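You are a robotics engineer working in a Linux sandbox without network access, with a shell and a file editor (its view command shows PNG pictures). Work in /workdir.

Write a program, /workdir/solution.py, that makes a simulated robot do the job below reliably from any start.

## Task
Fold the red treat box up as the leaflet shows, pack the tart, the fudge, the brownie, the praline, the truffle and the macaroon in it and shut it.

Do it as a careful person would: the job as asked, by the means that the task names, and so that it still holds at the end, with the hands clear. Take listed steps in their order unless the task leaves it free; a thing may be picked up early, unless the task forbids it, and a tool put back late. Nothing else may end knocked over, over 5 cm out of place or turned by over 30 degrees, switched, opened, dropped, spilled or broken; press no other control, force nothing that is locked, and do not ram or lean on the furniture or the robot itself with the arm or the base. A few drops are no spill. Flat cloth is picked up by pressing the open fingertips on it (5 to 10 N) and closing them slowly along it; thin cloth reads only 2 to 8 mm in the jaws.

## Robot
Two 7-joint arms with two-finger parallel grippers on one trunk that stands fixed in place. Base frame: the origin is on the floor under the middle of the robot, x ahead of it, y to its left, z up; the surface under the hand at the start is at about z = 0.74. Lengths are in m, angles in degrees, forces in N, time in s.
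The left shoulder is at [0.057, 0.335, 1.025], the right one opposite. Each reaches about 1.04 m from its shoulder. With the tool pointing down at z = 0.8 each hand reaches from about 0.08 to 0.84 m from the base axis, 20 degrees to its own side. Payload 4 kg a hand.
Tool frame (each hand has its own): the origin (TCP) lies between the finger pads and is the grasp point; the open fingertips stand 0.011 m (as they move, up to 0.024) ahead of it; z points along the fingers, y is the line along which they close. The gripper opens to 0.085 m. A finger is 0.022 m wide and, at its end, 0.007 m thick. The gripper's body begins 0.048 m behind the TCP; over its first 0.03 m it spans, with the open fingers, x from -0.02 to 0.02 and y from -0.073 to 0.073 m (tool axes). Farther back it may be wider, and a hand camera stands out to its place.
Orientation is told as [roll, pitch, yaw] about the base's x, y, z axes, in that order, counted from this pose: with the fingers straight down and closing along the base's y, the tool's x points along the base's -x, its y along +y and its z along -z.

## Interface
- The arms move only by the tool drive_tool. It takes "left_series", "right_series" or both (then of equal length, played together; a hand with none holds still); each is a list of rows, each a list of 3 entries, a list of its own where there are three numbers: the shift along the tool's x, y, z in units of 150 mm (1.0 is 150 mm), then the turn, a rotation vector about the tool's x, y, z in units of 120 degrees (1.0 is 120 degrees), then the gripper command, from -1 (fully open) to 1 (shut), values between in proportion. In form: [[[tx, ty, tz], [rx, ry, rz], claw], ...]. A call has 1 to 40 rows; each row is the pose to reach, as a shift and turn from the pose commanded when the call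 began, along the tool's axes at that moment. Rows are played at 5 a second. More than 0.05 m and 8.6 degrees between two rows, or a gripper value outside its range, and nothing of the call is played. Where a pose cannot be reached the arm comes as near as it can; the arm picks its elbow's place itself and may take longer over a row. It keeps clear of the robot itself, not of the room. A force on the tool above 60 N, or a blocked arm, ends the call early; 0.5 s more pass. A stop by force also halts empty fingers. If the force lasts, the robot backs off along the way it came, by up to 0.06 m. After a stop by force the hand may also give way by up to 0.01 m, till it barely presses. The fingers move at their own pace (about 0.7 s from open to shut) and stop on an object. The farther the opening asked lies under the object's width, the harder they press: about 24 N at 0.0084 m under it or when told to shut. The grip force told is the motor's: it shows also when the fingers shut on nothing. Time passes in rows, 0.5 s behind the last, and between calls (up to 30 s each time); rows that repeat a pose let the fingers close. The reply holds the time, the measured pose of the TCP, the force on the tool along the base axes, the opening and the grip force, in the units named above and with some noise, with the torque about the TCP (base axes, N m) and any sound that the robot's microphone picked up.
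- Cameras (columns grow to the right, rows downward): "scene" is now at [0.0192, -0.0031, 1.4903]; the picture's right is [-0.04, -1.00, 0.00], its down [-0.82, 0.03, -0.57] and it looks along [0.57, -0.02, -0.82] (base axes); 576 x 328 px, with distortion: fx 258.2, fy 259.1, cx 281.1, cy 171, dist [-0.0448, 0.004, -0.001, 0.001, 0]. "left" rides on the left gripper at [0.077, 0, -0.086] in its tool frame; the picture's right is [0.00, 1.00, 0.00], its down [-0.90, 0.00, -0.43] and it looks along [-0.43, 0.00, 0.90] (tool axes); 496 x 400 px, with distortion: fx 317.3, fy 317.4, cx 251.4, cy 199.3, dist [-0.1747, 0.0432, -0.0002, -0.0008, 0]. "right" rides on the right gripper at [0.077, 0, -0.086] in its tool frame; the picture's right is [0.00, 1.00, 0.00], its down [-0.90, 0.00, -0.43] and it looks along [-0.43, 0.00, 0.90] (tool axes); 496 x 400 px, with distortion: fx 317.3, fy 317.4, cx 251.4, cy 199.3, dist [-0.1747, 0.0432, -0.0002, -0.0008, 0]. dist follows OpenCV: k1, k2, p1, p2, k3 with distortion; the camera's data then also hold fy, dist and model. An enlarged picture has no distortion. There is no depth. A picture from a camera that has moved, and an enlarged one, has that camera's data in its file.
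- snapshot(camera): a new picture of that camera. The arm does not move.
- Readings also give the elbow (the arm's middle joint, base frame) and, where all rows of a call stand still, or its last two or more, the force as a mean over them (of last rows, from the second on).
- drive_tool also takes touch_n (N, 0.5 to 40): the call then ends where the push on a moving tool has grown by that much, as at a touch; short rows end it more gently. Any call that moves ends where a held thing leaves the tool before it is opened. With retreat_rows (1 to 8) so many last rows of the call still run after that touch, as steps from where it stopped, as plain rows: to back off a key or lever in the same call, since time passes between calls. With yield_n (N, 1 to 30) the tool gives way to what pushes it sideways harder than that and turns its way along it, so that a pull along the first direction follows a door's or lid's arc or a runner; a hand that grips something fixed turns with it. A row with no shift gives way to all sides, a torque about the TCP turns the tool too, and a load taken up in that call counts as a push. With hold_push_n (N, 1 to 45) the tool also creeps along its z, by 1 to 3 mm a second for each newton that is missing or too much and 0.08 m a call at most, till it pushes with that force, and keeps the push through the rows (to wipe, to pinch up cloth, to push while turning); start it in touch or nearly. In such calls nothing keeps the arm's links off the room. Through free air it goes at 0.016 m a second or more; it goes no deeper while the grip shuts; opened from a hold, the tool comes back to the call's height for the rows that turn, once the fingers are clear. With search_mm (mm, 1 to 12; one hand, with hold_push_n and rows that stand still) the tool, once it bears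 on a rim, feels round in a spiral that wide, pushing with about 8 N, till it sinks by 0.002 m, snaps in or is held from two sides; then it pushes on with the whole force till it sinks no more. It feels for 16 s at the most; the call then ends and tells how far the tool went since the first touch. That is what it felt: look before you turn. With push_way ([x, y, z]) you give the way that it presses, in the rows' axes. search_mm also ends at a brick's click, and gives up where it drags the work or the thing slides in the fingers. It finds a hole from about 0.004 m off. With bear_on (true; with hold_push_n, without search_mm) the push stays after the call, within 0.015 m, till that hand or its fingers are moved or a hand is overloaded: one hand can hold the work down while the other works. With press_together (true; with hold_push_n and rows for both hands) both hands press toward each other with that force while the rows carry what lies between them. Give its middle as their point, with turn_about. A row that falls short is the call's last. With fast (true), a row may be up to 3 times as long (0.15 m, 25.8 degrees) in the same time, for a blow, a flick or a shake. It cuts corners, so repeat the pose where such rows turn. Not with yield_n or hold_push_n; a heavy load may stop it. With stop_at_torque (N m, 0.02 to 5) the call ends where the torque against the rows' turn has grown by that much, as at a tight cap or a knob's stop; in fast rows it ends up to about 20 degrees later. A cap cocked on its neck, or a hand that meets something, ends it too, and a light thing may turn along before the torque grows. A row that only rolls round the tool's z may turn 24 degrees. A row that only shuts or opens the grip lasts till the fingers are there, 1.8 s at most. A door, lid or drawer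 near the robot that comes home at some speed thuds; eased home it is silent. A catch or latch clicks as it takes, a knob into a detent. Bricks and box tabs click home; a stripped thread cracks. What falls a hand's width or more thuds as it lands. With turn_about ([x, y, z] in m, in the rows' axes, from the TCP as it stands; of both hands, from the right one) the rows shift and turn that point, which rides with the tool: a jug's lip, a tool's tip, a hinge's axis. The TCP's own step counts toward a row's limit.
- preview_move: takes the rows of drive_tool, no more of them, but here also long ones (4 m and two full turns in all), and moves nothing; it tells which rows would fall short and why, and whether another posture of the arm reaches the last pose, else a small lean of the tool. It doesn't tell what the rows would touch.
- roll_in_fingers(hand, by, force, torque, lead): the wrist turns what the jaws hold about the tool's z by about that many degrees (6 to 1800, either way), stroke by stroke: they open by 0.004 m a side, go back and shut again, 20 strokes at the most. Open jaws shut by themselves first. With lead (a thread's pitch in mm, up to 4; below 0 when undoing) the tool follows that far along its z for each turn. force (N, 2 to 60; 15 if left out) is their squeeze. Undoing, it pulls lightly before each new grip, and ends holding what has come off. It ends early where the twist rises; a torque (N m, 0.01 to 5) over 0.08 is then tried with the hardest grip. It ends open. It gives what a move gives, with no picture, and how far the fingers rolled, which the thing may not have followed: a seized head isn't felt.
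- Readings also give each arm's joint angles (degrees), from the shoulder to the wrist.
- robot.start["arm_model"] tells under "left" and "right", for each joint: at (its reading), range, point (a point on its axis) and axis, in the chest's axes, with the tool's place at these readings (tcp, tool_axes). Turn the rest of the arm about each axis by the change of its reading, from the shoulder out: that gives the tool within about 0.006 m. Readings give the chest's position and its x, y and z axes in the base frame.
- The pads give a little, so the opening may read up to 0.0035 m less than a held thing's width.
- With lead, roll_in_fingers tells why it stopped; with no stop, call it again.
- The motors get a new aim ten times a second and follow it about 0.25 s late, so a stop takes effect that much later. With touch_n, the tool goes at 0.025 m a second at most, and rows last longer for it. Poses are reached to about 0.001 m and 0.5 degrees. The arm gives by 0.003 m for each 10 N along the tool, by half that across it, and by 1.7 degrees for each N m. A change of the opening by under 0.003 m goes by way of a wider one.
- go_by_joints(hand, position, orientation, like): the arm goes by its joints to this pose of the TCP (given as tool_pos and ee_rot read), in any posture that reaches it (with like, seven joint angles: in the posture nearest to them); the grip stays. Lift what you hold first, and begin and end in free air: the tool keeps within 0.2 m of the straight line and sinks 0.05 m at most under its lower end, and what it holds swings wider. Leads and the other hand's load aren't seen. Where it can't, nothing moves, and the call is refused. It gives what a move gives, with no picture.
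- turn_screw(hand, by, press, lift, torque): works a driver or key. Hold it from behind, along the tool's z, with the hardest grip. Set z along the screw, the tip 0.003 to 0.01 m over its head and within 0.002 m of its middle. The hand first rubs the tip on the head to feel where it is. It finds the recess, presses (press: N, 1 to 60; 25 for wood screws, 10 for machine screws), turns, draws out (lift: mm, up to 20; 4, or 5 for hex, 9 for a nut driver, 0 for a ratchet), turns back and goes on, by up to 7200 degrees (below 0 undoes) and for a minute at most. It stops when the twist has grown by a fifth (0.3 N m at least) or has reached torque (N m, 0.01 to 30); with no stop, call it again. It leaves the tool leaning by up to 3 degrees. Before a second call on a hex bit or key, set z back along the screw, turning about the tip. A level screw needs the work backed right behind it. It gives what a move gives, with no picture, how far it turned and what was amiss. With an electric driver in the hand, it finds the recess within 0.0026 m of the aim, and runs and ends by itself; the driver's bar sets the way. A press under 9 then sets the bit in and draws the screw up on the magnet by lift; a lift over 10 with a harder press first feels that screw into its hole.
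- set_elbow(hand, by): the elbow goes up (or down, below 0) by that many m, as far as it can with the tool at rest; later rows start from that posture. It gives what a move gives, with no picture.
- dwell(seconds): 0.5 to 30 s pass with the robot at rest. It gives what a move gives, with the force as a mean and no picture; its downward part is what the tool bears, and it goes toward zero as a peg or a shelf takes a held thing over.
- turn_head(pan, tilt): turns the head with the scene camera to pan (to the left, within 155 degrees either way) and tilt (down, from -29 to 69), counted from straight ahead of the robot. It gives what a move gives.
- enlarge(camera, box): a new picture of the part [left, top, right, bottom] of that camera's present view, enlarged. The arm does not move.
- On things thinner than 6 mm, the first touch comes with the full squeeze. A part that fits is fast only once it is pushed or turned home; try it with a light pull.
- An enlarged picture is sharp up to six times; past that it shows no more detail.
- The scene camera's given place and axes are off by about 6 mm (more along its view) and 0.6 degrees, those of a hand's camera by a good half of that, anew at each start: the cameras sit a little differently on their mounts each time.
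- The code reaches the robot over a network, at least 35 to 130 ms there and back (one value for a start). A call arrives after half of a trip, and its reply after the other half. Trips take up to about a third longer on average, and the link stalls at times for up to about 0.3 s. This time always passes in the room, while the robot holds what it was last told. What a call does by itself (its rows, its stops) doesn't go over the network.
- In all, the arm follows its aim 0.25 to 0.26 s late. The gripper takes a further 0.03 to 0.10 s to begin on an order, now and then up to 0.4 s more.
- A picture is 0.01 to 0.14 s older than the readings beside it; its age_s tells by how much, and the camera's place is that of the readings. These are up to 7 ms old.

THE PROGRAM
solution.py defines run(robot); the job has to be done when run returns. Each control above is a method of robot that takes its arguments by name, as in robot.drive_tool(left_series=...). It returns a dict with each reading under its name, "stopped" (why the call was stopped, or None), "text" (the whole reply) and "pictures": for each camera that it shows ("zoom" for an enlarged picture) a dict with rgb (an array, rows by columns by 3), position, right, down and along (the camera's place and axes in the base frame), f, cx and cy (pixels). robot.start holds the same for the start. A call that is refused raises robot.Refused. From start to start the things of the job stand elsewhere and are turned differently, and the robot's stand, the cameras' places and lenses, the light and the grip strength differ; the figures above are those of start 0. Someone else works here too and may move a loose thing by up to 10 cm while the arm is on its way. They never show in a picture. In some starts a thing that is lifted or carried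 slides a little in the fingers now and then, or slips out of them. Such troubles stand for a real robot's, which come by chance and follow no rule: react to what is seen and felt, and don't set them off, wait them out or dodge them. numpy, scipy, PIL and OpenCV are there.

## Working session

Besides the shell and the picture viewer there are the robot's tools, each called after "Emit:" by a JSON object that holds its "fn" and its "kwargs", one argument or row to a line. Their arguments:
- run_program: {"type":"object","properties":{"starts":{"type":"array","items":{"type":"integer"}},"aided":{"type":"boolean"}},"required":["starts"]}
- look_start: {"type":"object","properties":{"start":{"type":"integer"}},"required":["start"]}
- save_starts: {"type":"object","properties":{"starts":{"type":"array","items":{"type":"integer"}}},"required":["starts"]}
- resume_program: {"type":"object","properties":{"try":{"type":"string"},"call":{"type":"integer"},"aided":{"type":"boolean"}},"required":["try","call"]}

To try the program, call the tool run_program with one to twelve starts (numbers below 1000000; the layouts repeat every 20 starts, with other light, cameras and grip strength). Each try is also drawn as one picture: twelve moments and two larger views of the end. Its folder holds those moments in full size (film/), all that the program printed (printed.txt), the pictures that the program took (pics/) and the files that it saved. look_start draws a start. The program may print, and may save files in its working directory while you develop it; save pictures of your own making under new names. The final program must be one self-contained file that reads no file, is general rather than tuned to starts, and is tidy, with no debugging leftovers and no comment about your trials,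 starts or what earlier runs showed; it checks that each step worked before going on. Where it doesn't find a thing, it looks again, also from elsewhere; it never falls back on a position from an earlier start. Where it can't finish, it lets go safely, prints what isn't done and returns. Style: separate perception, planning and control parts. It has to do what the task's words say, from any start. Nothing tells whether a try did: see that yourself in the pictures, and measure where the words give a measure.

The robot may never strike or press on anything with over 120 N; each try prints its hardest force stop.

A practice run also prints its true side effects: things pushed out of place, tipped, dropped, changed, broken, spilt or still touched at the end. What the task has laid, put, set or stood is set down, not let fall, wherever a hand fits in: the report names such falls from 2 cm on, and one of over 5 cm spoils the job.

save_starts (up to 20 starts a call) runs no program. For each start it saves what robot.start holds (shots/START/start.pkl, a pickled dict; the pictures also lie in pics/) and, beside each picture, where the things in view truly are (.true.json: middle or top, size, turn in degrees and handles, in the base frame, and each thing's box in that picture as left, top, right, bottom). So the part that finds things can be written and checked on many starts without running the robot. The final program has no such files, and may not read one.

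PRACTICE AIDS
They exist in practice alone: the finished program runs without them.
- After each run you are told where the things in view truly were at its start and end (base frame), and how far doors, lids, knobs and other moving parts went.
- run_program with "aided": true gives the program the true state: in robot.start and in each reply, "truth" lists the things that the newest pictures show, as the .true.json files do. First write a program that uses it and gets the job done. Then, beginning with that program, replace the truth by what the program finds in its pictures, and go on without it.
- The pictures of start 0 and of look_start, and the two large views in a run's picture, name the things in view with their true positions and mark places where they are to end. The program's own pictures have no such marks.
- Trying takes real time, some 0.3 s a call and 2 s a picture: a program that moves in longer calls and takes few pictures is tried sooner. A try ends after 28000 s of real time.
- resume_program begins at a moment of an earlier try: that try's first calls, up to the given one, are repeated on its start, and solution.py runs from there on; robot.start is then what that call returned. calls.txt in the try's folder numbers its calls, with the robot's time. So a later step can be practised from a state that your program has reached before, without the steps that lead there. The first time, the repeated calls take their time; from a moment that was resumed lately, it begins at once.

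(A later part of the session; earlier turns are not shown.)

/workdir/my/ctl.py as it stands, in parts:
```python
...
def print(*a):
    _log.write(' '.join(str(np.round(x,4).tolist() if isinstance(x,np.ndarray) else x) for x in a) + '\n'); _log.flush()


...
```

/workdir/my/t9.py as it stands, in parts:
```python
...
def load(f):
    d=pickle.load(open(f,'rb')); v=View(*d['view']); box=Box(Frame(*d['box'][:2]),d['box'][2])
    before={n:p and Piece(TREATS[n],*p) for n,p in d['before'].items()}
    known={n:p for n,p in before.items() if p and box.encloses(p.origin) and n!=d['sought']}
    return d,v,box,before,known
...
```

```bash
cd /workdir; cat src/dev.py; cat my/all.sh; cat src/mk.sh; cat runs/083_start148/printed.txt; ls runs/083_start148/pics | tail -30
```

```text
# ---------------- dev only
import pickle, traceback, time as _time
_log = open('log.txt', 'w')
def log(*a):
    _log.write(' '.join(str(np.round(x,4).tolist() if isinstance(x,np.ndarray) else x) for x in a) + '\n'); _log.flush()
SH={'right side':'near side','left side':'far side','right front ear':'near front ear','left front ear':'far front ear','right back ear':'near back ear','left back ear':'far back ear','right lid wing':'near wing','left lid wing':'far wing','lid flap':'flap'}
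def ab(n): return n if ' ' not in n else ''.join(w[0] for w in n.split()) + ('g' if 'wing' in n else '')
def T_of(r): return {SH.get(n,n):t for t in r.get('truth',[]) or [] for n in [t['name'].replace('red treat box ','').replace('red treat ','')]}
def fmt(v,k=1): return ','.join(f'{x*k:.0f}' for x in v)
class Proxy:
    def __init__(s, robot, n=0): s.r, s.n, s.start, s.Refused, s.truth = robot, n, robot.start, robot.Refused, T_of(robot.start); s.fresh = dict(s.truth)
    def __getattr__(s, name):
        def f(**k):
            r = getattr(s.r, name)(**k); s.n += 1
            if name in ('snapshot', 'enlarge'): s.fresh.update(T_of(r))
            else: s.fresh = T_of(r)
            s.truth.update(T_of(r))
            return r
        return f
def install(J, P):
    H = J.hands; count = [0]
    def state(tag):
        f = J.frame; T = P.fresh
        hs = ' '.join(f"{h[0].upper()}({fmt(f.local(H.aim[h].tip),1000)})F({fmt(H.force(h)@f.axes)})" + (f"w{H.width(h)*1000:.1f}g{H.reply[h+'_grip_force']:.0f}" if H.width(h) > .002 else '') for h in SHOULDER)
        an = ' '.join(f"{ab(k)}={t['now']:.0f}" for k, t in sorted(T.items()) if 'now' in t and abs(t['now']) > 1)
        b = f"box({fmt(f.local(T['box']['centre'])[:2],1000)},{wrap(T['box']['yaw']-180-f.yaw):.0f})" if 'box' in T else ''
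        extra = [l for l in H.reply['text'].split('\n') if l and not l.startswith(('time', 'left', 'right', 'chest', 'head'))]
        log(f"  {tag} #{P.n} t{H.reply['time']:.0f} {hs} | {an} {b}", *extra)
    def wrapm(name):
        old = getattr(H, name)
        def f(*a, **k):
            import inspect
            tag = next((x.function for x in inspect.stack(0)[1:] if x.function not in ('move', 'f', 'w', 'fork', 'ease_off', '<listcomp>', '<dictcomp>')), '?')
            try: return old(*a, **k)
            finally: state(tag)
        setattr(H, name, f)
    for n in ('move', 'call', 'swing'): wrapm(n)
    old = J.eyes.survey; snaps = []
    for n in ('snap', 'zoom'):
        def mk(o):
            def w(*a, **k):
                v = o(*a, **k); snaps.append(v); return v
            return w
        setattr(J.eyes, n, mk(getattr(J.eyes, n)))
    def survey(box, search, hands=()):
        snaps.clear(); t = _time.process_time(); new = None
        try:
            new = old(box, search, hands); return new
        finally:
            count[0] += 1; T = P.fresh
            pk = lambda b: (b.frame.origin, b.frame.yaw, b.angles)
            pickle.dump(dict(views=[(v.camera, v.picture, v.arms, J.eyes.errors[v.camera]) for v in snaps], box=pk(box), new=new and pk(new), search=search, truth=T, wide=(J.eyes.wide.picture, J.eyes.errors['scene'])), open(f'sv{count[0]:02d}.pkl', 'wb'))
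            if new:
                f = new.frame
                an = ' '.join(f"{ab(k)}={a:.0f}" + (f"/{T[k]['now']:.0f}" if k in T and abs(T[k]['now'] - a) > 2 else '' if k in T else '?') for k, a in sorted(new.angles.items()) if abs(a) > 1 or k in search or abs(T.get(k, {}).get('now', 0)) > 2)
                b = f"err({fmt(f.local(T['box']['centre'])[:2],1000)},{wrap(T['box']['yaw']-180-f.yaw):.1f})" if 'box' in T else ''
                m = agreement(snaps, new, list(PANELS))
                log(f"SV{count[0]} #{P.n} moved({fmt(box.frame.local(f.origin)[:2],1000)},{f.yaw-box.frame.yaw:.1f}) {b} {an} ag {m.mean():.2f}/{len(m)} pics {len(snaps)} cpu {_time.process_time()-t:.1f}")
    J.eyes.survey = survey
    note = J.note_treats
    def note_treats(view, middle, reach, sought):
        before = dict(J.treats); t = _time.process_time(); ok = note(view, middle, reach, sought); T = P.fresh; count[0] += 1
        pk = lambda f: f and (f.origin, f.yaw)
        pickle.dump(dict(view=(view.camera, view.picture, view.arms, J.eyes.errors[view.camera]), box=(J.frame.origin, J.frame.yaw, J.box.angles), middle=middle, reach=reach, sought=sought, fallen=set(J.fallen), before={n: pk(p) for n, p in before.items()}, truth=dict(P.truth), top=J.table.top), open(f'tr{count[0]:02d}.pkl', 'wb'))
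        def one(n, p):
            if n not in P.truth: return n[:4] + '?'
            e = J.frame.local(p.origin) - J.frame.local(P.truth[n]['centre'])
            return f"{n[:4]}{'' if p.treat.is_upright else '^' if p.treat.height == TREATS[n].height else '|'}({fmt(e[:2],1000)}" + ('' if TREATS[n].is_round else f",{wrap(p.yaw - P.truth[n]['yaw'], 90):.0f}") + ')'
        log(f"TR{count[0]} #{P.n} {view.camera} {sought}={ok} err", ' '.join(one(n, p) for n, p in J.treats.items() if p is not before[n]), f"true({fmt(J.frame.local(P.truth[sought]['centre']),1000) if sought in P.truth else ''}) tilt {P.truth.get(sought, {}).get('tilt', 0)} cpu {_time.process_time()-t:.1f}")
        return ok
    J.note_treats = note_treats
    pick = J.pick
    def pick_(tr):
        log(f"NOTE pick {tr.name} {tr.hand} cost {tr.cost:.0f} span {tr.span*1000:.0f} pitch {tr.pitch}>{tr.last_pitch} top ({fmt(J.treats[tr.name].top,100)}) yaw {tr.grasp.yaw:.0f} gap {tr.gap*1000:.0f} at ({fmt(tr.grasp.origin[:2],1000)}) slot ({fmt(J.frame.local(tr.slot.origin)[:2],1000)},{tr.slot.yaw-J.frame.yaw:.0f})"); return pick(tr)
    J.pick = pick_
    J.state = state
def dev_run(robot, steps, resume=None):
    P = Proxy(robot, resume['n'] if resume else 0); J = Job(P); install(J, P); H = J.hands
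    where = lambda e: ' '.join([repr(e)[:120], ' <- '.join(f'{f.name}:{f.lineno}' for f in traceback.extract_tb(e.__traceback__)[::-1] if f.name not in ('f', 'move', 'w', 'logged', 'dev_run')), 'J', fmt(H.reply['left_joint angles']), fmt(H.reply['right_joint angles'])])
    if resume:
        J.eyes.errors = {c: np.array(e) for c, e in resume['errors'].items()}
        J.box = Box(Frame(*resume['frame']), resume['angles']); J.eyes.snap('scene')
        H.clicks = 2 * (J.box.angles['inner wall'] > 80)
        for h, (ax, op) in resume.get('aim', {}).items(): H.aim[h] = Pose(H.measured(h, op).tip, np.array(ax), op)
        for n, p in resume.get('treats', {}).items(): J.treats[n] = p and Piece(TREATS[n], *p)
        J.table = Table(J.eyes.wide, J.box)
        if 'table' in resume:
            import zlib, base64
            J.table.top, J.table.free = pickle.loads(zlib.decompress(base64.b64decode(resume['table'])))
    try:
        for s in steps + ['END']:
            r = H.reply
            log('STEP', s if isinstance(s, str) else s.__name__, '#%d' % P.n, 't%.0f' % r['time'], 'at', fmt(J.frame.origin, 1000), '%.1f' % J.frame.yaw, 'J', fmt(r['left_joint angles']), fmt(r['right_joint angles']))
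            open('states.txt', 'a').write(repr(dict(step=s if isinstance(s, str) else s.__name__, n=P.n, errors={c: e.tolist() for c, e in J.eyes.errors.items()}, frame=(J.frame.origin.tolist(), J.frame.yaw), angles={k: float(a) for k, a in J.box.angles.items()}, aim={h: (H.aim[h].axes.tolist(), float(H.aim[h].opening)) for h in SHOULDER}, treats={n: p and (p.origin.tolist(), p.yaw) for n, p in J.treats.items()}, **(dict(table=__import__('base64').b64encode(__import__('zlib').compress(pickle.dumps((J.table.top, J.table.free))))) if J.table else {}))) + '\n')
            if s == 'END': continue
            if not isinstance(s, str): s(J); continue
            def logged(job):
                try: getattr(Job, s)(job)
                except Failure as e:
                    log('FAIL try', where(e)); raise
            J.attempt(logged, next(f for _, m, f in STEPS if m.__name__ == s))
        log('DONE t%.0f' % H.reply['time'], 'at', fmt(J.frame.origin, 1000), '%.1f' % J.frame.yaw)
    except Exception as e:
        log('FAIL end', where(e))
ALL="['find_blank','slide_blank','fold_sides','fold_ears','fold_front','fold_wings','raise_back','pack','shut_lid']"
#!/bin/bash
# usage: mk.sh "python list of steps" [step run_dir[@call]...]
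cd /workdir
cat src/a_*.py src/b_*.py src/c_*.py src/d_*.py src/e_*.py src/f_*.py src/dev.py > solution.py
[ -f my/extra.py ] && cat my/extra.py >> solution.py
steps=$1; step=$2; shift; shift; S=""
for a in "$@"; do
  d=${a%@*}; st=$step; [[ $d == *:* ]] && st=${d#*:} && d=${d%:*}
  R=$(grep "'step': '$st'" runs/$d/states.txt | head -1); n=$(echo $R | grep -o "'n': [0-9]*" | cut -c6-)
  if [[ $a == *@* ]]; then n=${a#*@}; R="dict($R, n=$n, aim={})"; fi
  t=$(awk -v n=$n '$1==n{print $2}' runs/$d/calls.txt); echo "resume $d call $n t $t"; S="$S ($t, $R),"
done
printf "\n\ndef run(robot):\n    S = [%s]\n    dev_run(robot, $steps, min(S, key=lambda s: abs(s[0] - robot.start['time']))[1] if S else None)\n" "$S" >> solution.py
python3 -m py_compile solution.py
Stopped: the right hand did not get where it was sent. Not done: pack the treats; shut the lid.
329_left.json
329_left.png
336_zoom.json
336_zoom.png
337_right.json
337_right.png
343_zoom.json
343_zoom.png
344_left.json
344_left.png
349_zoom.json
349_zoom.png
350_left.json
350_left.png
356_zoom.json
356_zoom.png
357_left.json
357_left.png
363_zoom.json
363_zoom.png
364_right.json
364_right.png
373_zoom.json
373_zoom.png
374_left.json
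374_left.png
383_zoom.json
383_zoom.png
384_right.json
384_right.png
```

```bash
cd /workdir; cat src/a_geometry.py src/b_model.py; cat my/mont.py
```

```text
"""Fold a roll-end treat box, pack six treats in it and shut it.

Parts: geometry and the model of the box; perception; planning; control; the job's steps.
Box axes: origin under the middle of the floor, y towards the front wall, z up.
"""
from contextlib import suppress

import cv2
import numpy as np
from scipy.optimize import least_squares
from scipy.spatial.transform import Rotation

# ======================================================================================
# Geometry
# ======================================================================================

UP = np.array([0.0, 0.0, 1.0])
TOOL_DOWN = np.diag([-1.0, 1.0, -1.0])
SHOULDER = {"left": np.array([0.057, 0.335, 1.025]), "right": np.array([0.057, -0.335, 1.025])}
ROUGH_TABLE_HEIGHT = 0.74
MAX_OPENING = 0.085
SMALLEST_CLOSING = 0.0033  # for less, the jaws open first
HALF_FINGER = 0.011
WRIST_TO_TCP = 0.3095
WRIST_RANGE = (0.255, 0.705)  # from the shoulder
GIVE = 0.0006  # m that an arm gives for each N
SPRAWL = 0.4  # share of that by which a hand that presses down strays away from its shoulder


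class Failure(Exception):
    """A step did not work."""


class Blocked(Failure):
    """An arm could not follow its aim."""


def vec(*v):
    return np.array(v, float)


def norm(v):
    return float(np.linalg.norm(v))


def unit(v):
    return np.asarray(v, float) / norm(v)


def cosd(a):
    return np.cos(np.radians(a))


def sind(a):
    return np.sin(np.radians(a))


def wrap(degrees, period=360):
    return (degrees + period / 2) % period - period / 2


def turn(axis, degrees):
    return cv2.Rodrigues(unit(axis) * np.radians(degrees))[0]


def tip_reach(opening):
    """How far the fingertips stand ahead of the TCP."""
    return float(np.interp(opening, [0, 0.02, 0.04, 0.06, 0.075, 0.085],
                           [0.024, 0.0236, 0.0222, 0.0188, 0.0148, 0.011]))


class Pose:
    """A hand's pose, told by the point midway between its fingertips."""

    def __init__(self, tip, axes, opening=0.0):
        self.tip, self.axes, self.opening = np.asarray(tip, float), axes, opening

    @property
    def tcp(self):
        return self.tip - self.axes[:, 2] * tip_reach(self.opening)

    @property
    def wrist(self):
        return self.tcp - self.axes[:, 2] * WRIST_TO_TCP

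    def behind(self, distance, x=0.0, y=0.0):
        """A point of the hand, so far up from its fingertips."""
        return self.tip + self.axes @ vec(x, y, -distance)

    def moved(self, shift):
        return Pose(self.tip + shift, self.axes, self.opening)

    def at_height(self, z):
        return self.moved(UP * (z - self.tip[2]))

    def opened(self, opening):
        return Pose(self.tip, self.axes, opening)


class Frame:
    """A place and heading on the table."""

    def __init__(self, origin, yaw):
        self.origin, self.yaw, self.axes = np.asarray(origin, float), float(yaw), turn(UP, yaw)

    def point(self, p):
        return self.origin + self.way(p)

    def way(self, d):
        return np.asarray(d, float) @ self.axes.T

    def local(self, p):
        return (np.asarray(p, float) - self.origin) @ self.axes

    def tool(self, yaw, lean=(0, 0)):
        """Tool axes: fingers down, turned by yaw, the wrist leaning so many degrees towards x and y."""
        tilt = cv2.Rodrigues(np.radians([-lean[1], lean[0], 0.0]))[0]
        return self.axes @ tilt @ turn(UP, yaw) @ TOOL_DOWN

    def pose(self, p, yaw=180, lean=(0, 0), opening=0.0):
        return Pose(self.point(p), self.tool(yaw, lean), opening)

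    def towards(self, other, share):
        return Frame(self.origin + (other.origin - self.origin) * share,
                     self.yaw + wrap(other.yaw - self.yaw) * share)

# --------------------------------------------------------------------------------------
# The box: stiff panels, told by their corners on the flat blank, that turn about folds
# --------------------------------------------------------------------------------------

CARD = 0.003
HALF_WIDTH, HALF_DEPTH = 0.0915, 0.0965
WALL = 0.0553
EAR_FOLD = 0.0932
LID_FOLD, FLAP_FOLD, WING_FOLD = -0.1518, -0.335, 0.087
SIDES = {-1: "near", 1: "far"}
ENDS = {-1: "back", 1: "front"}


class Panel:
    """A convex piece of card whose first two corners span the fold that joins it to its parent."""

    def __init__(self, parent, corners):
        self.parent = parent
        self.corners = np.array([[x, y, CARD / 2] for x, y in corners])
        self.runs = np.roll(self.corners, -1, axis=0) - self.corners
        outward = np.array([unit(np.cross(run, UP)) for run in self.runs])
        outward *= np.sign(outward[0] @ (self.corners[0] - self.corners.mean(axis=0)))
        self.out = -outward[0]
        self.length = float(np.max((self.corners - self.corners[0]) @ self.out))
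        self.normals = np.vstack([outward, UP, -UP])
        self.offsets = np.append(np.sum(outward * self.corners, axis=1), [CARD, 0.0])
        self.is_cut = np.append(np.arange(len(corners)) > 0, [False, False])
        rim = [(corner + run * t + UP * face, unit(run))
               for corner, run in zip(self.corners, self.runs) if norm(run) > 0.012
               for t in np.linspace(0, 1, int(norm(run) / 0.007) + 2)[1:-1] for face in (-CARD / 2, CARD / 2)]
        self.rim, self.rim_way = map(np.array, zip(*rim))


def symmetric(half):
    """Corners of a panel that lies across the blank's long axis, from those on one side."""
    return [(-half[0][0], half[0][1])] + half + [(-x, y) for x, y in half[:0:-1]]


def cut_blank():
    top = HALF_DEPTH + WALL
    panels = {
        "floor": Panel(None, symmetric([(HALF_WIDTH, -HALF_DEPTH), (HALF_WIDTH, HALF_DEPTH)])),
        "front wall": Panel("floor", symmetric([(HALF_WIDTH, HALF_DEPTH), (HALF_WIDTH, top)])),
        "wall top": Panel("front wall", symmetric([(0.088, top), (0.088, 0.1583)])),
        "inner wall": Panel("wall top", symmetric([(0.088, 0.1583), (0.086, 0.2097)])),
        "back wall": Panel("floor", symmetric([(HALF_WIDTH, -HALF_DEPTH), (HALF_WIDTH, LID_FOLD)])),
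        "lid": Panel("back wall", symmetric([(WING_FOLD, LID_FOLD), (WING_FOLD, FLAP_FOLD)])),
        "flap": Panel("lid", symmetric([(0.082, FLAP_FOLD), (0.070, -0.3815)]))}
    side = [(HALF_WIDTH, -EAR_FOLD), (HALF_WIDTH, EAR_FOLD), (0.146, EAR_FOLD), (0.146, -EAR_FOLD)]
    ear = [(0.094, EAR_FOLD), (0.144, EAR_FOLD), (0.144, 0.134), (0.134, 0.1525), (0.094, 0.1525)]
    tab = [(0.033, 0.2097), (0.067, 0.2097), (0.067, 0.2127), (0.033, 0.2127)]
    wing = [(WING_FOLD, -0.328), (WING_FOLD, -0.156), (0.102, -0.164), (0.121, -0.182), (0.1335, -0.209), (0.1335, -0.31)]
    for sx, name in SIDES.items():
        panels[name + " side"] = Panel("floor", [(sx * x, y) for x, y in side])
        panels[name + " tab"] = Panel("inner wall", [(sx * x, y) for x, y in tab])
        panels[name + " wing"] = Panel("lid", [(sx * x, y) for x, y in wing])
        for sy, end in ENDS.items():
            panels["%s %s ear" % (name, end)] = Panel(name + " side", [(sx * x, sy * y) for x, y in ear])
    for panel in panels.values():
        if panel.parent and panel.length > CARD * 2:
            parent = panels[panel.parent]
            parent.is_cut &= parent.normals @ panel.out < 0.99
    return panels


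PANELS = cut_blank()


def with_offspring(names, apart=()):
    """The named panels and all that they carry, but for those that are set apart and their offspring."""
    family = list(names)
    for name, panel in PANELS.items():
        if panel.parent in family and name not in (*family, *apart):
            family.append(name)
    return family


class Box:
    """Where the box is and how far each panel is folded."""

    def __init__(self, frame, angles=None):
        self.frame, self.angles = frame, angles or dict.fromkeys(PANELS, 0.0)
        self.places = {"floor": (frame.axes, frame.origin)}
        for name, panel in PANELS.items():
            if panel.parent:
                axes, origin = self.places[panel.parent]
                fold, pivot = turn(vec(panel.out[1], -panel.out[0], 0), self.angles[name]), panel.corners[0]
                self.places[name] = (axes @ fold, origin + axes @ (pivot - fold @ pivot))

    def folded(self, angles):
        return Box(self.frame, {**self.angles, **angles})

    def point(self, name, p):
        """Where points of a panel, told as on the flat blank, are now."""
        axes, origin = self.places[name]
        return origin + np.asarray(p, float) @ axes.T

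    def cast(self, eye, rays):
        """For rays from one point: the panel that each meets first ("" for none), and whether on a red face."""
        depth, met, red = np.full(len(rays), np.inf), np.full(len(rays), "", object), np.zeros(len(rays), bool)
        for name, panel in PANELS.items():
            axes, origin = self.places[name]
            normals = panel.normals @ axes.T
            slope = rays @ normals.T + 1e-12
            at = (panel.offsets - normals @ (eye - origin)) / slope
            enters = np.where(slope < 0, at, -np.inf)
            entry = enters.max(axis=1)
            hit = (entry > 0) & (entry < depth) & (entry < np.where(slope > 0, at, np.inf).min(axis=1))
            depth[hit], met[hit], red[hit] = entry[hit], name, ~panel.is_cut[enters[hit].argmax(axis=1)]
        return met, red

    def encloses(self, point):
        return np.abs(self.frame.local(point)[:2]).max() < HALF_WIDTH


# --------------------------------------------------------------------------------------
# The treats
# --------------------------------------------------------------------------------------


class Treat:
    """A kind of treat, lying one way up.

    size: length, width, height; slot: its place in the box; profile, of a round one: shares of its height, each with
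    the share of its width there; grip: the opening that holds it gently; tint: its colour beside the table's.
    """

    def __init__(self, size, slot, profile=None, grip=None, tint=None):
        self.size, self.slot, self.profile, self.grip, self.tint = vec(*size), vec(*slot[:2], CARD), profile, grip, tint
        self.width, self.height = size[1:]
        self.is_round, self.is_upright = profile is not None, tint is not None
        around = np.arange(0, 360, 22.5) if self.is_round else np.arange(45, 360, 90)
        ring = np.stack([cosd(around), sind(around), 0 * around], axis=1)
        self.outline = (ring if self.is_round else np.sign(ring)) * self.size / 2
        self.shape = np.vstack([self.outline * wide + UP * self.height * high for high, wide in profile or ((0, 1), (1, 1))])

    def tumbled(self):
        """The treat as a fall may leave it, upside down or on edge; neither its colour nor its grip is known then."""
        if self.is_round:
            return [Treat(self.size, self.slot, [(1 - high, wide) for high, wide in self.profile])]
        return [Treat(self.size, self.slot), Treat(self.size[[0, 2, 1]], self.slot)]

    def grips(self, span):
        """The openings to try, one after another, on the treat where it is so wide."""
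        if self.is_upright and span < self.width + 0.004:
            return self.grip - np.arange(3) * 0.0015
        return np.arange(span + 0.008, self.size.min() - 0.007, -0.002)


class Piece(Frame):
    """A treat where it lies: the origin is under its middle, x runs along its length; top is where its top points."""

    def __init__(self, treat, origin, yaw):
        super().__init__(origin, yaw)
        self.treat, self.corners, self.top = treat, self.point(treat.shape), UP

    def carried(self, before, after):
        """The piece once what it lies on has gone from one frame to another."""
        return Piece(self.treat, after.point(before.local(self.origin)), self.yaw + after.yaw - before.yaw)

    def distance(self, points):
        x, y, z = np.moveaxis(np.abs(self.local(points)), -1, 0)
        half = self.treat.size / 2
        level = np.hypot(x, y) - half[0] if self.treat.is_round else np.maximum(x - half[0], y - half[1])
        return np.maximum(level, z - self.treat.height)


TREATS = {
    "tart": Treat((0.048, 0.047, 0.018), (-0.053, 0.024), ((0, 0.75), (0.9, 1)), 0.0425, (-0.55, 0.5, 0.25)),
    "fudge": Treat((0.048, 0.034, 0.018), (-0.053, -0.035), None, 0.0305, (0.33, 0.17, 0.1)),
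    "brownie": Treat((0.042, 0.042, 0.018), (0.0, 0.027), None, 0.040, (-0.7, 0.32, -0.01)),
    "praline": Treat((0.048, 0.047, 0.017), (0.053, 0.024), ((0, 0.85), (0.5, 1), (0.85, 0.85)), 0.0435, (-0.05, 0.385, 0.255)),
    "truffle": Treat((0.033, 0.032, 0.026), (0.053, -0.035), ((0, 0.7), (0.55, 1), (0.8, 0.75), (1, 0.2)), 0.029, (-0.75, 0.38, 0.03)),
    "macaroon": Treat((0.041, 0.040, 0.025), (0.0, -0.034), ((0, 0.8), (0.25, 1), (0.7, 1), (1, 0.55)), 0.037, (0.2, 0.26, 0.15))}
ROLLER = "truffle"  # nearly a ball: a flat base, a case of red paper and a dome
ROLLER_RINGS = [  # radius, height over its middle, the surface's slope, and whether it is red
    (0.003, -0.013, 180, False), (0.0068, -0.013, 180, False), (0.0105, -0.013, 180, False),
    (0.0132, -0.0107, 106, True), (0.0145, -0.006, 106, True), (0.0158, -0.001, 106, True),
    (0.0152, 0.004, 65, False), (0.012, 0.0085, 45, False), (0.007, 0.0118, 25, False)]


import sys
from PIL import Image, ImageDraw
d = '/workdir/runs/' + sys.argv[1] + '/pics/'
import glob
W, H = 496, 400; ks = sys.argv[2:]; C = 3 if len(ks) != 4 else 2
m = Image.new('RGB', (W*C, H*((len(ks)+C-1)//C)))
for i, k in enumerate(ks):
    im = Image.open(glob.glob(d + k + '_*.png')[0]).convert('RGB'); im.thumbnail((W, H)); ImageDraw.Draw(im).text((4, 4), k, fill='yellow')
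    m.paste(im, (i % C * W, i // C * H))
m.save('/workdir/my/m1.png')
```

```bash
cd /workdir; ls runs/083_start148/pics | grep png | tail -28 | tr '\n' ' '; python3 - <<'E'
import json,glob,numpy as np
for f in sorted(glob.glob('runs/083_start148/pics/*.json'))[-30:]:
    d=json.load(open(f)); print(f[-14:], {k:(np.round(v,3).tolist() if not isinstance(v,(str,dict)) else v) for k,v in d.items() if k in('position','along','down','time')})
E
sed -n 255,290p runs/083_start148/calls.txt | tr '\n' ';'; ls runs/083_start148/film
```

```text
291_zoom.png 292_left.png 300_left.png 303_left.png 304_scene.png 305_zoom.png 307_zoom.png 308_left.png 315_zoom.png 316_left.png 322_zoom.png 323_left.png 328_zoom.png 329_left.png 336_zoom.png 337_right.png 343_zoom.png 344_left.png 349_zoom.png 350_left.png 356_zoom.png 357_left.png 363_zoom.png 364_right.png 373_zoom.png 374_left.png 383_zoom.png 384_right.png /284_zoom.json {'position': [0.017, -0.005, 1.488], 'down': [-0.836, 0.057, -0.545], 'along': [0.544, -0.037, -0.838]}
/289_left.json {'position': [0.594, -0.077, 0.97], 'down': [-0.902, -0.004, 0.432], 'along': [-0.432, -0.004, -0.902]}
/291_zoom.json {'position': [0.017, -0.005, 1.488], 'down': [-0.836, 0.057, -0.545], 'along': [0.544, -0.037, -0.838]}
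/292_left.json {'position': [0.666, 0.237, 0.925], 'down': [-0.319, -0.842, 0.435], 'along': [-0.156, -0.406, -0.9]}
/300_left.json {'position': [0.594, -0.076, 0.971], 'down': [-0.905, -0.009, 0.425], 'along': [-0.425, 0.0, -0.905]}
/303_left.json {'position': [0.474, 0.288, 1.088], 'down': [-0.905, -0.009, 0.426], 'along': [-0.426, -0.0, -0.905]}
304_scene.json {'position': [0.017, -0.005, 1.488], 'down': [-0.836, 0.057, -0.545], 'along': [0.544, -0.037, -0.838]}
/305_zoom.json {'position': [0.017, -0.005, 1.488], 'down': [-0.836, 0.057, -0.545], 'along': [0.544, -0.037, -0.838]}
/307_zoom.json {'position': [0.017, -0.005, 1.488], 'down': [-0.836, 0.057, -0.545], 'along': [0.544, -0.037, -0.838]}
/308_left.json {'position': [0.637, 0.091, 0.925], 'down': [-0.757, -0.495, 0.427], 'along': [-0.359, -0.232, -0.904]}
/315_zoom.json {'position': [0.017, -0.005, 1.488], 'down': [-0.836, 0.057, -0.546], 'along': [0.544, -0.037, -0.838]}
/316_left.json {'position': [0.637, 0.052, 0.933], 'down': [-0.933, -0.105, 0.344], 'along': [-0.343, -0.033, -0.939]}
/322_zoom.json {'position': [0.017, -0.005, 1.488], 'down': [-0.836, 0.057, -0.546], 'along': [0.544, -0.037, -0.838]}
/323_left.json {'position': [0.634, 0.089, 0.926], 'down': [-0.76, -0.491, 0.426], 'along': [-0.359, -0.23, -0.905]}
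/328_zoom.json {'position': [0.017, -0.005, 1.488], 'down': [-0.836, 0.057, -0.545], 'along': [0.544, -0.037, -0.838]}
/329_left.json {'position': [0.647, 0.055, 0.925], 'down': [-0.898, -0.088, 0.431], 'along': [-0.429, -0.039, -0.902]}
/336_zoom.json {'position': [0.017, -0.005, 1.488], 'down': [-0.836, 0.057, -0.545], 'along': [0.544, -0.037, -0.838]}
337_right.json {'position': [0.641, 0.089, 0.928], 'down': [-0.759, -0.486, 0.432], 'along': [-0.363, -0.235, -0.902]}
/343_zoom.json {'position': [0.017, -0.005, 1.488], 'down': [-0.836, 0.057, -0.545], 'along': [0.544, -0.037, -0.838]}
/344_left.json {'position': [0.648, 0.047, 0.925], 'down': [-0.902, 0.0, 0.431], 'along': [-0.431, 0.004, -0.902]}
/349_zoom.json {'position': [0.017, -0.005, 1.488], 'down': [-0.836, 0.057, -0.545], 'along': [0.544, -0.037, -0.838]}
/350_left.json {'position': [0.637, 0.089, 0.926], 'down': [-0.756, -0.493, 0.431], 'along': [-0.364, -0.232, -0.902]}
/356_zoom.json {'position': [0.017, -0.005, 1.488], 'down': [-0.836, 0.057, -0.545], 'along': [0.544, -0.037, -0.838]}
/357_left.json {'position': [0.559, 0.138, 0.911], 'down': [0.125, -0.804, 0.581], 'along': [0.087, -0.575, -0.814]}
/363_zoom.json {'position': [0.017, -0.005, 1.488], 'down': [-0.836, 0.057, -0.546], 'along': [0.544, -0.037, -0.838]}
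364_right.json {'position': [0.635, 0.091, 0.932], 'down': [-0.76, -0.488, 0.428], 'along': [-0.361, -0.23, -0.904]}
/373_zoom.json {'position': [0.017, -0.005, 1.488], 'down': [-0.836, 0.057, -0.545], 'along': [0.544, -0.037, -0.838]}
/374_left.json {'position': [0.558, 0.14, 0.911], 'down': [0.124, -0.802, 0.584], 'along': [0.095, -0.576, -0.812]}
/383_zoom.json {'position': [0.017, -0.005, 1.488], 'down': [-0.836, 0.057, -0.545], 'along': [0.544, -0.037, -0.838]}
384_right.json {'position': [0.628, 0.086, 0.937], 'down': [-0.79, -0.505, 0.348], 'along': [-0.292, -0.188, -0.938]}
255 417.5 s drive_tool;256 420.9 s drive_tool;257 422.4 s drive_tool;258 425.4 s drive_tool;259 426.7 s drive_tool;260 428.1 s drive_tool;261 429.7 s drive_tool;262 429.8 s snapshot;263 432.8 s drive_tool;264 432.9 s snapshot;265 433.0 s snapshot;266 433.1 s enlarge;267 436.3 s drive_tool;268 436.4 s enlarge;269 436.8 s snapshot;270 441.2 s drive_tool;271 444.6 s drive_tool;272 446.0 s drive_tool;273 447.1 s drive_tool;274 448.1 s drive_tool;275 451.7 s drive_tool;276 451.8 s enlarge;277 452.3 s snapshot;278 454.4 s drive_tool;279 455.9 s drive_tool;280 456.7 s drive_tool;281 458.5 s drive_tool;282 458.6 s enlarge;283 459.1 s snapshot;284 462.6 s drive_tool;285 465.8 s drive_tool;286 466.8 s drive_tool;287 470.4 s drive_tool;288 470.5 s enlarge;289 471.0 s snapshot;290 473.1 s drive_tool;00_0s.png
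01_23s.png
02_58s.png
03_85s.png
04_116s.png
05_164s.png
06_205s.png
07_289s.png
08_360s.png
09_433s.png
10_571s.png
11_603s.png
```

```bash
cd /workdir; python3 my/mont.py 083_start148 268 274 279 289 292 300 308 316 329 337 357 384
```

```text
(no output)
```

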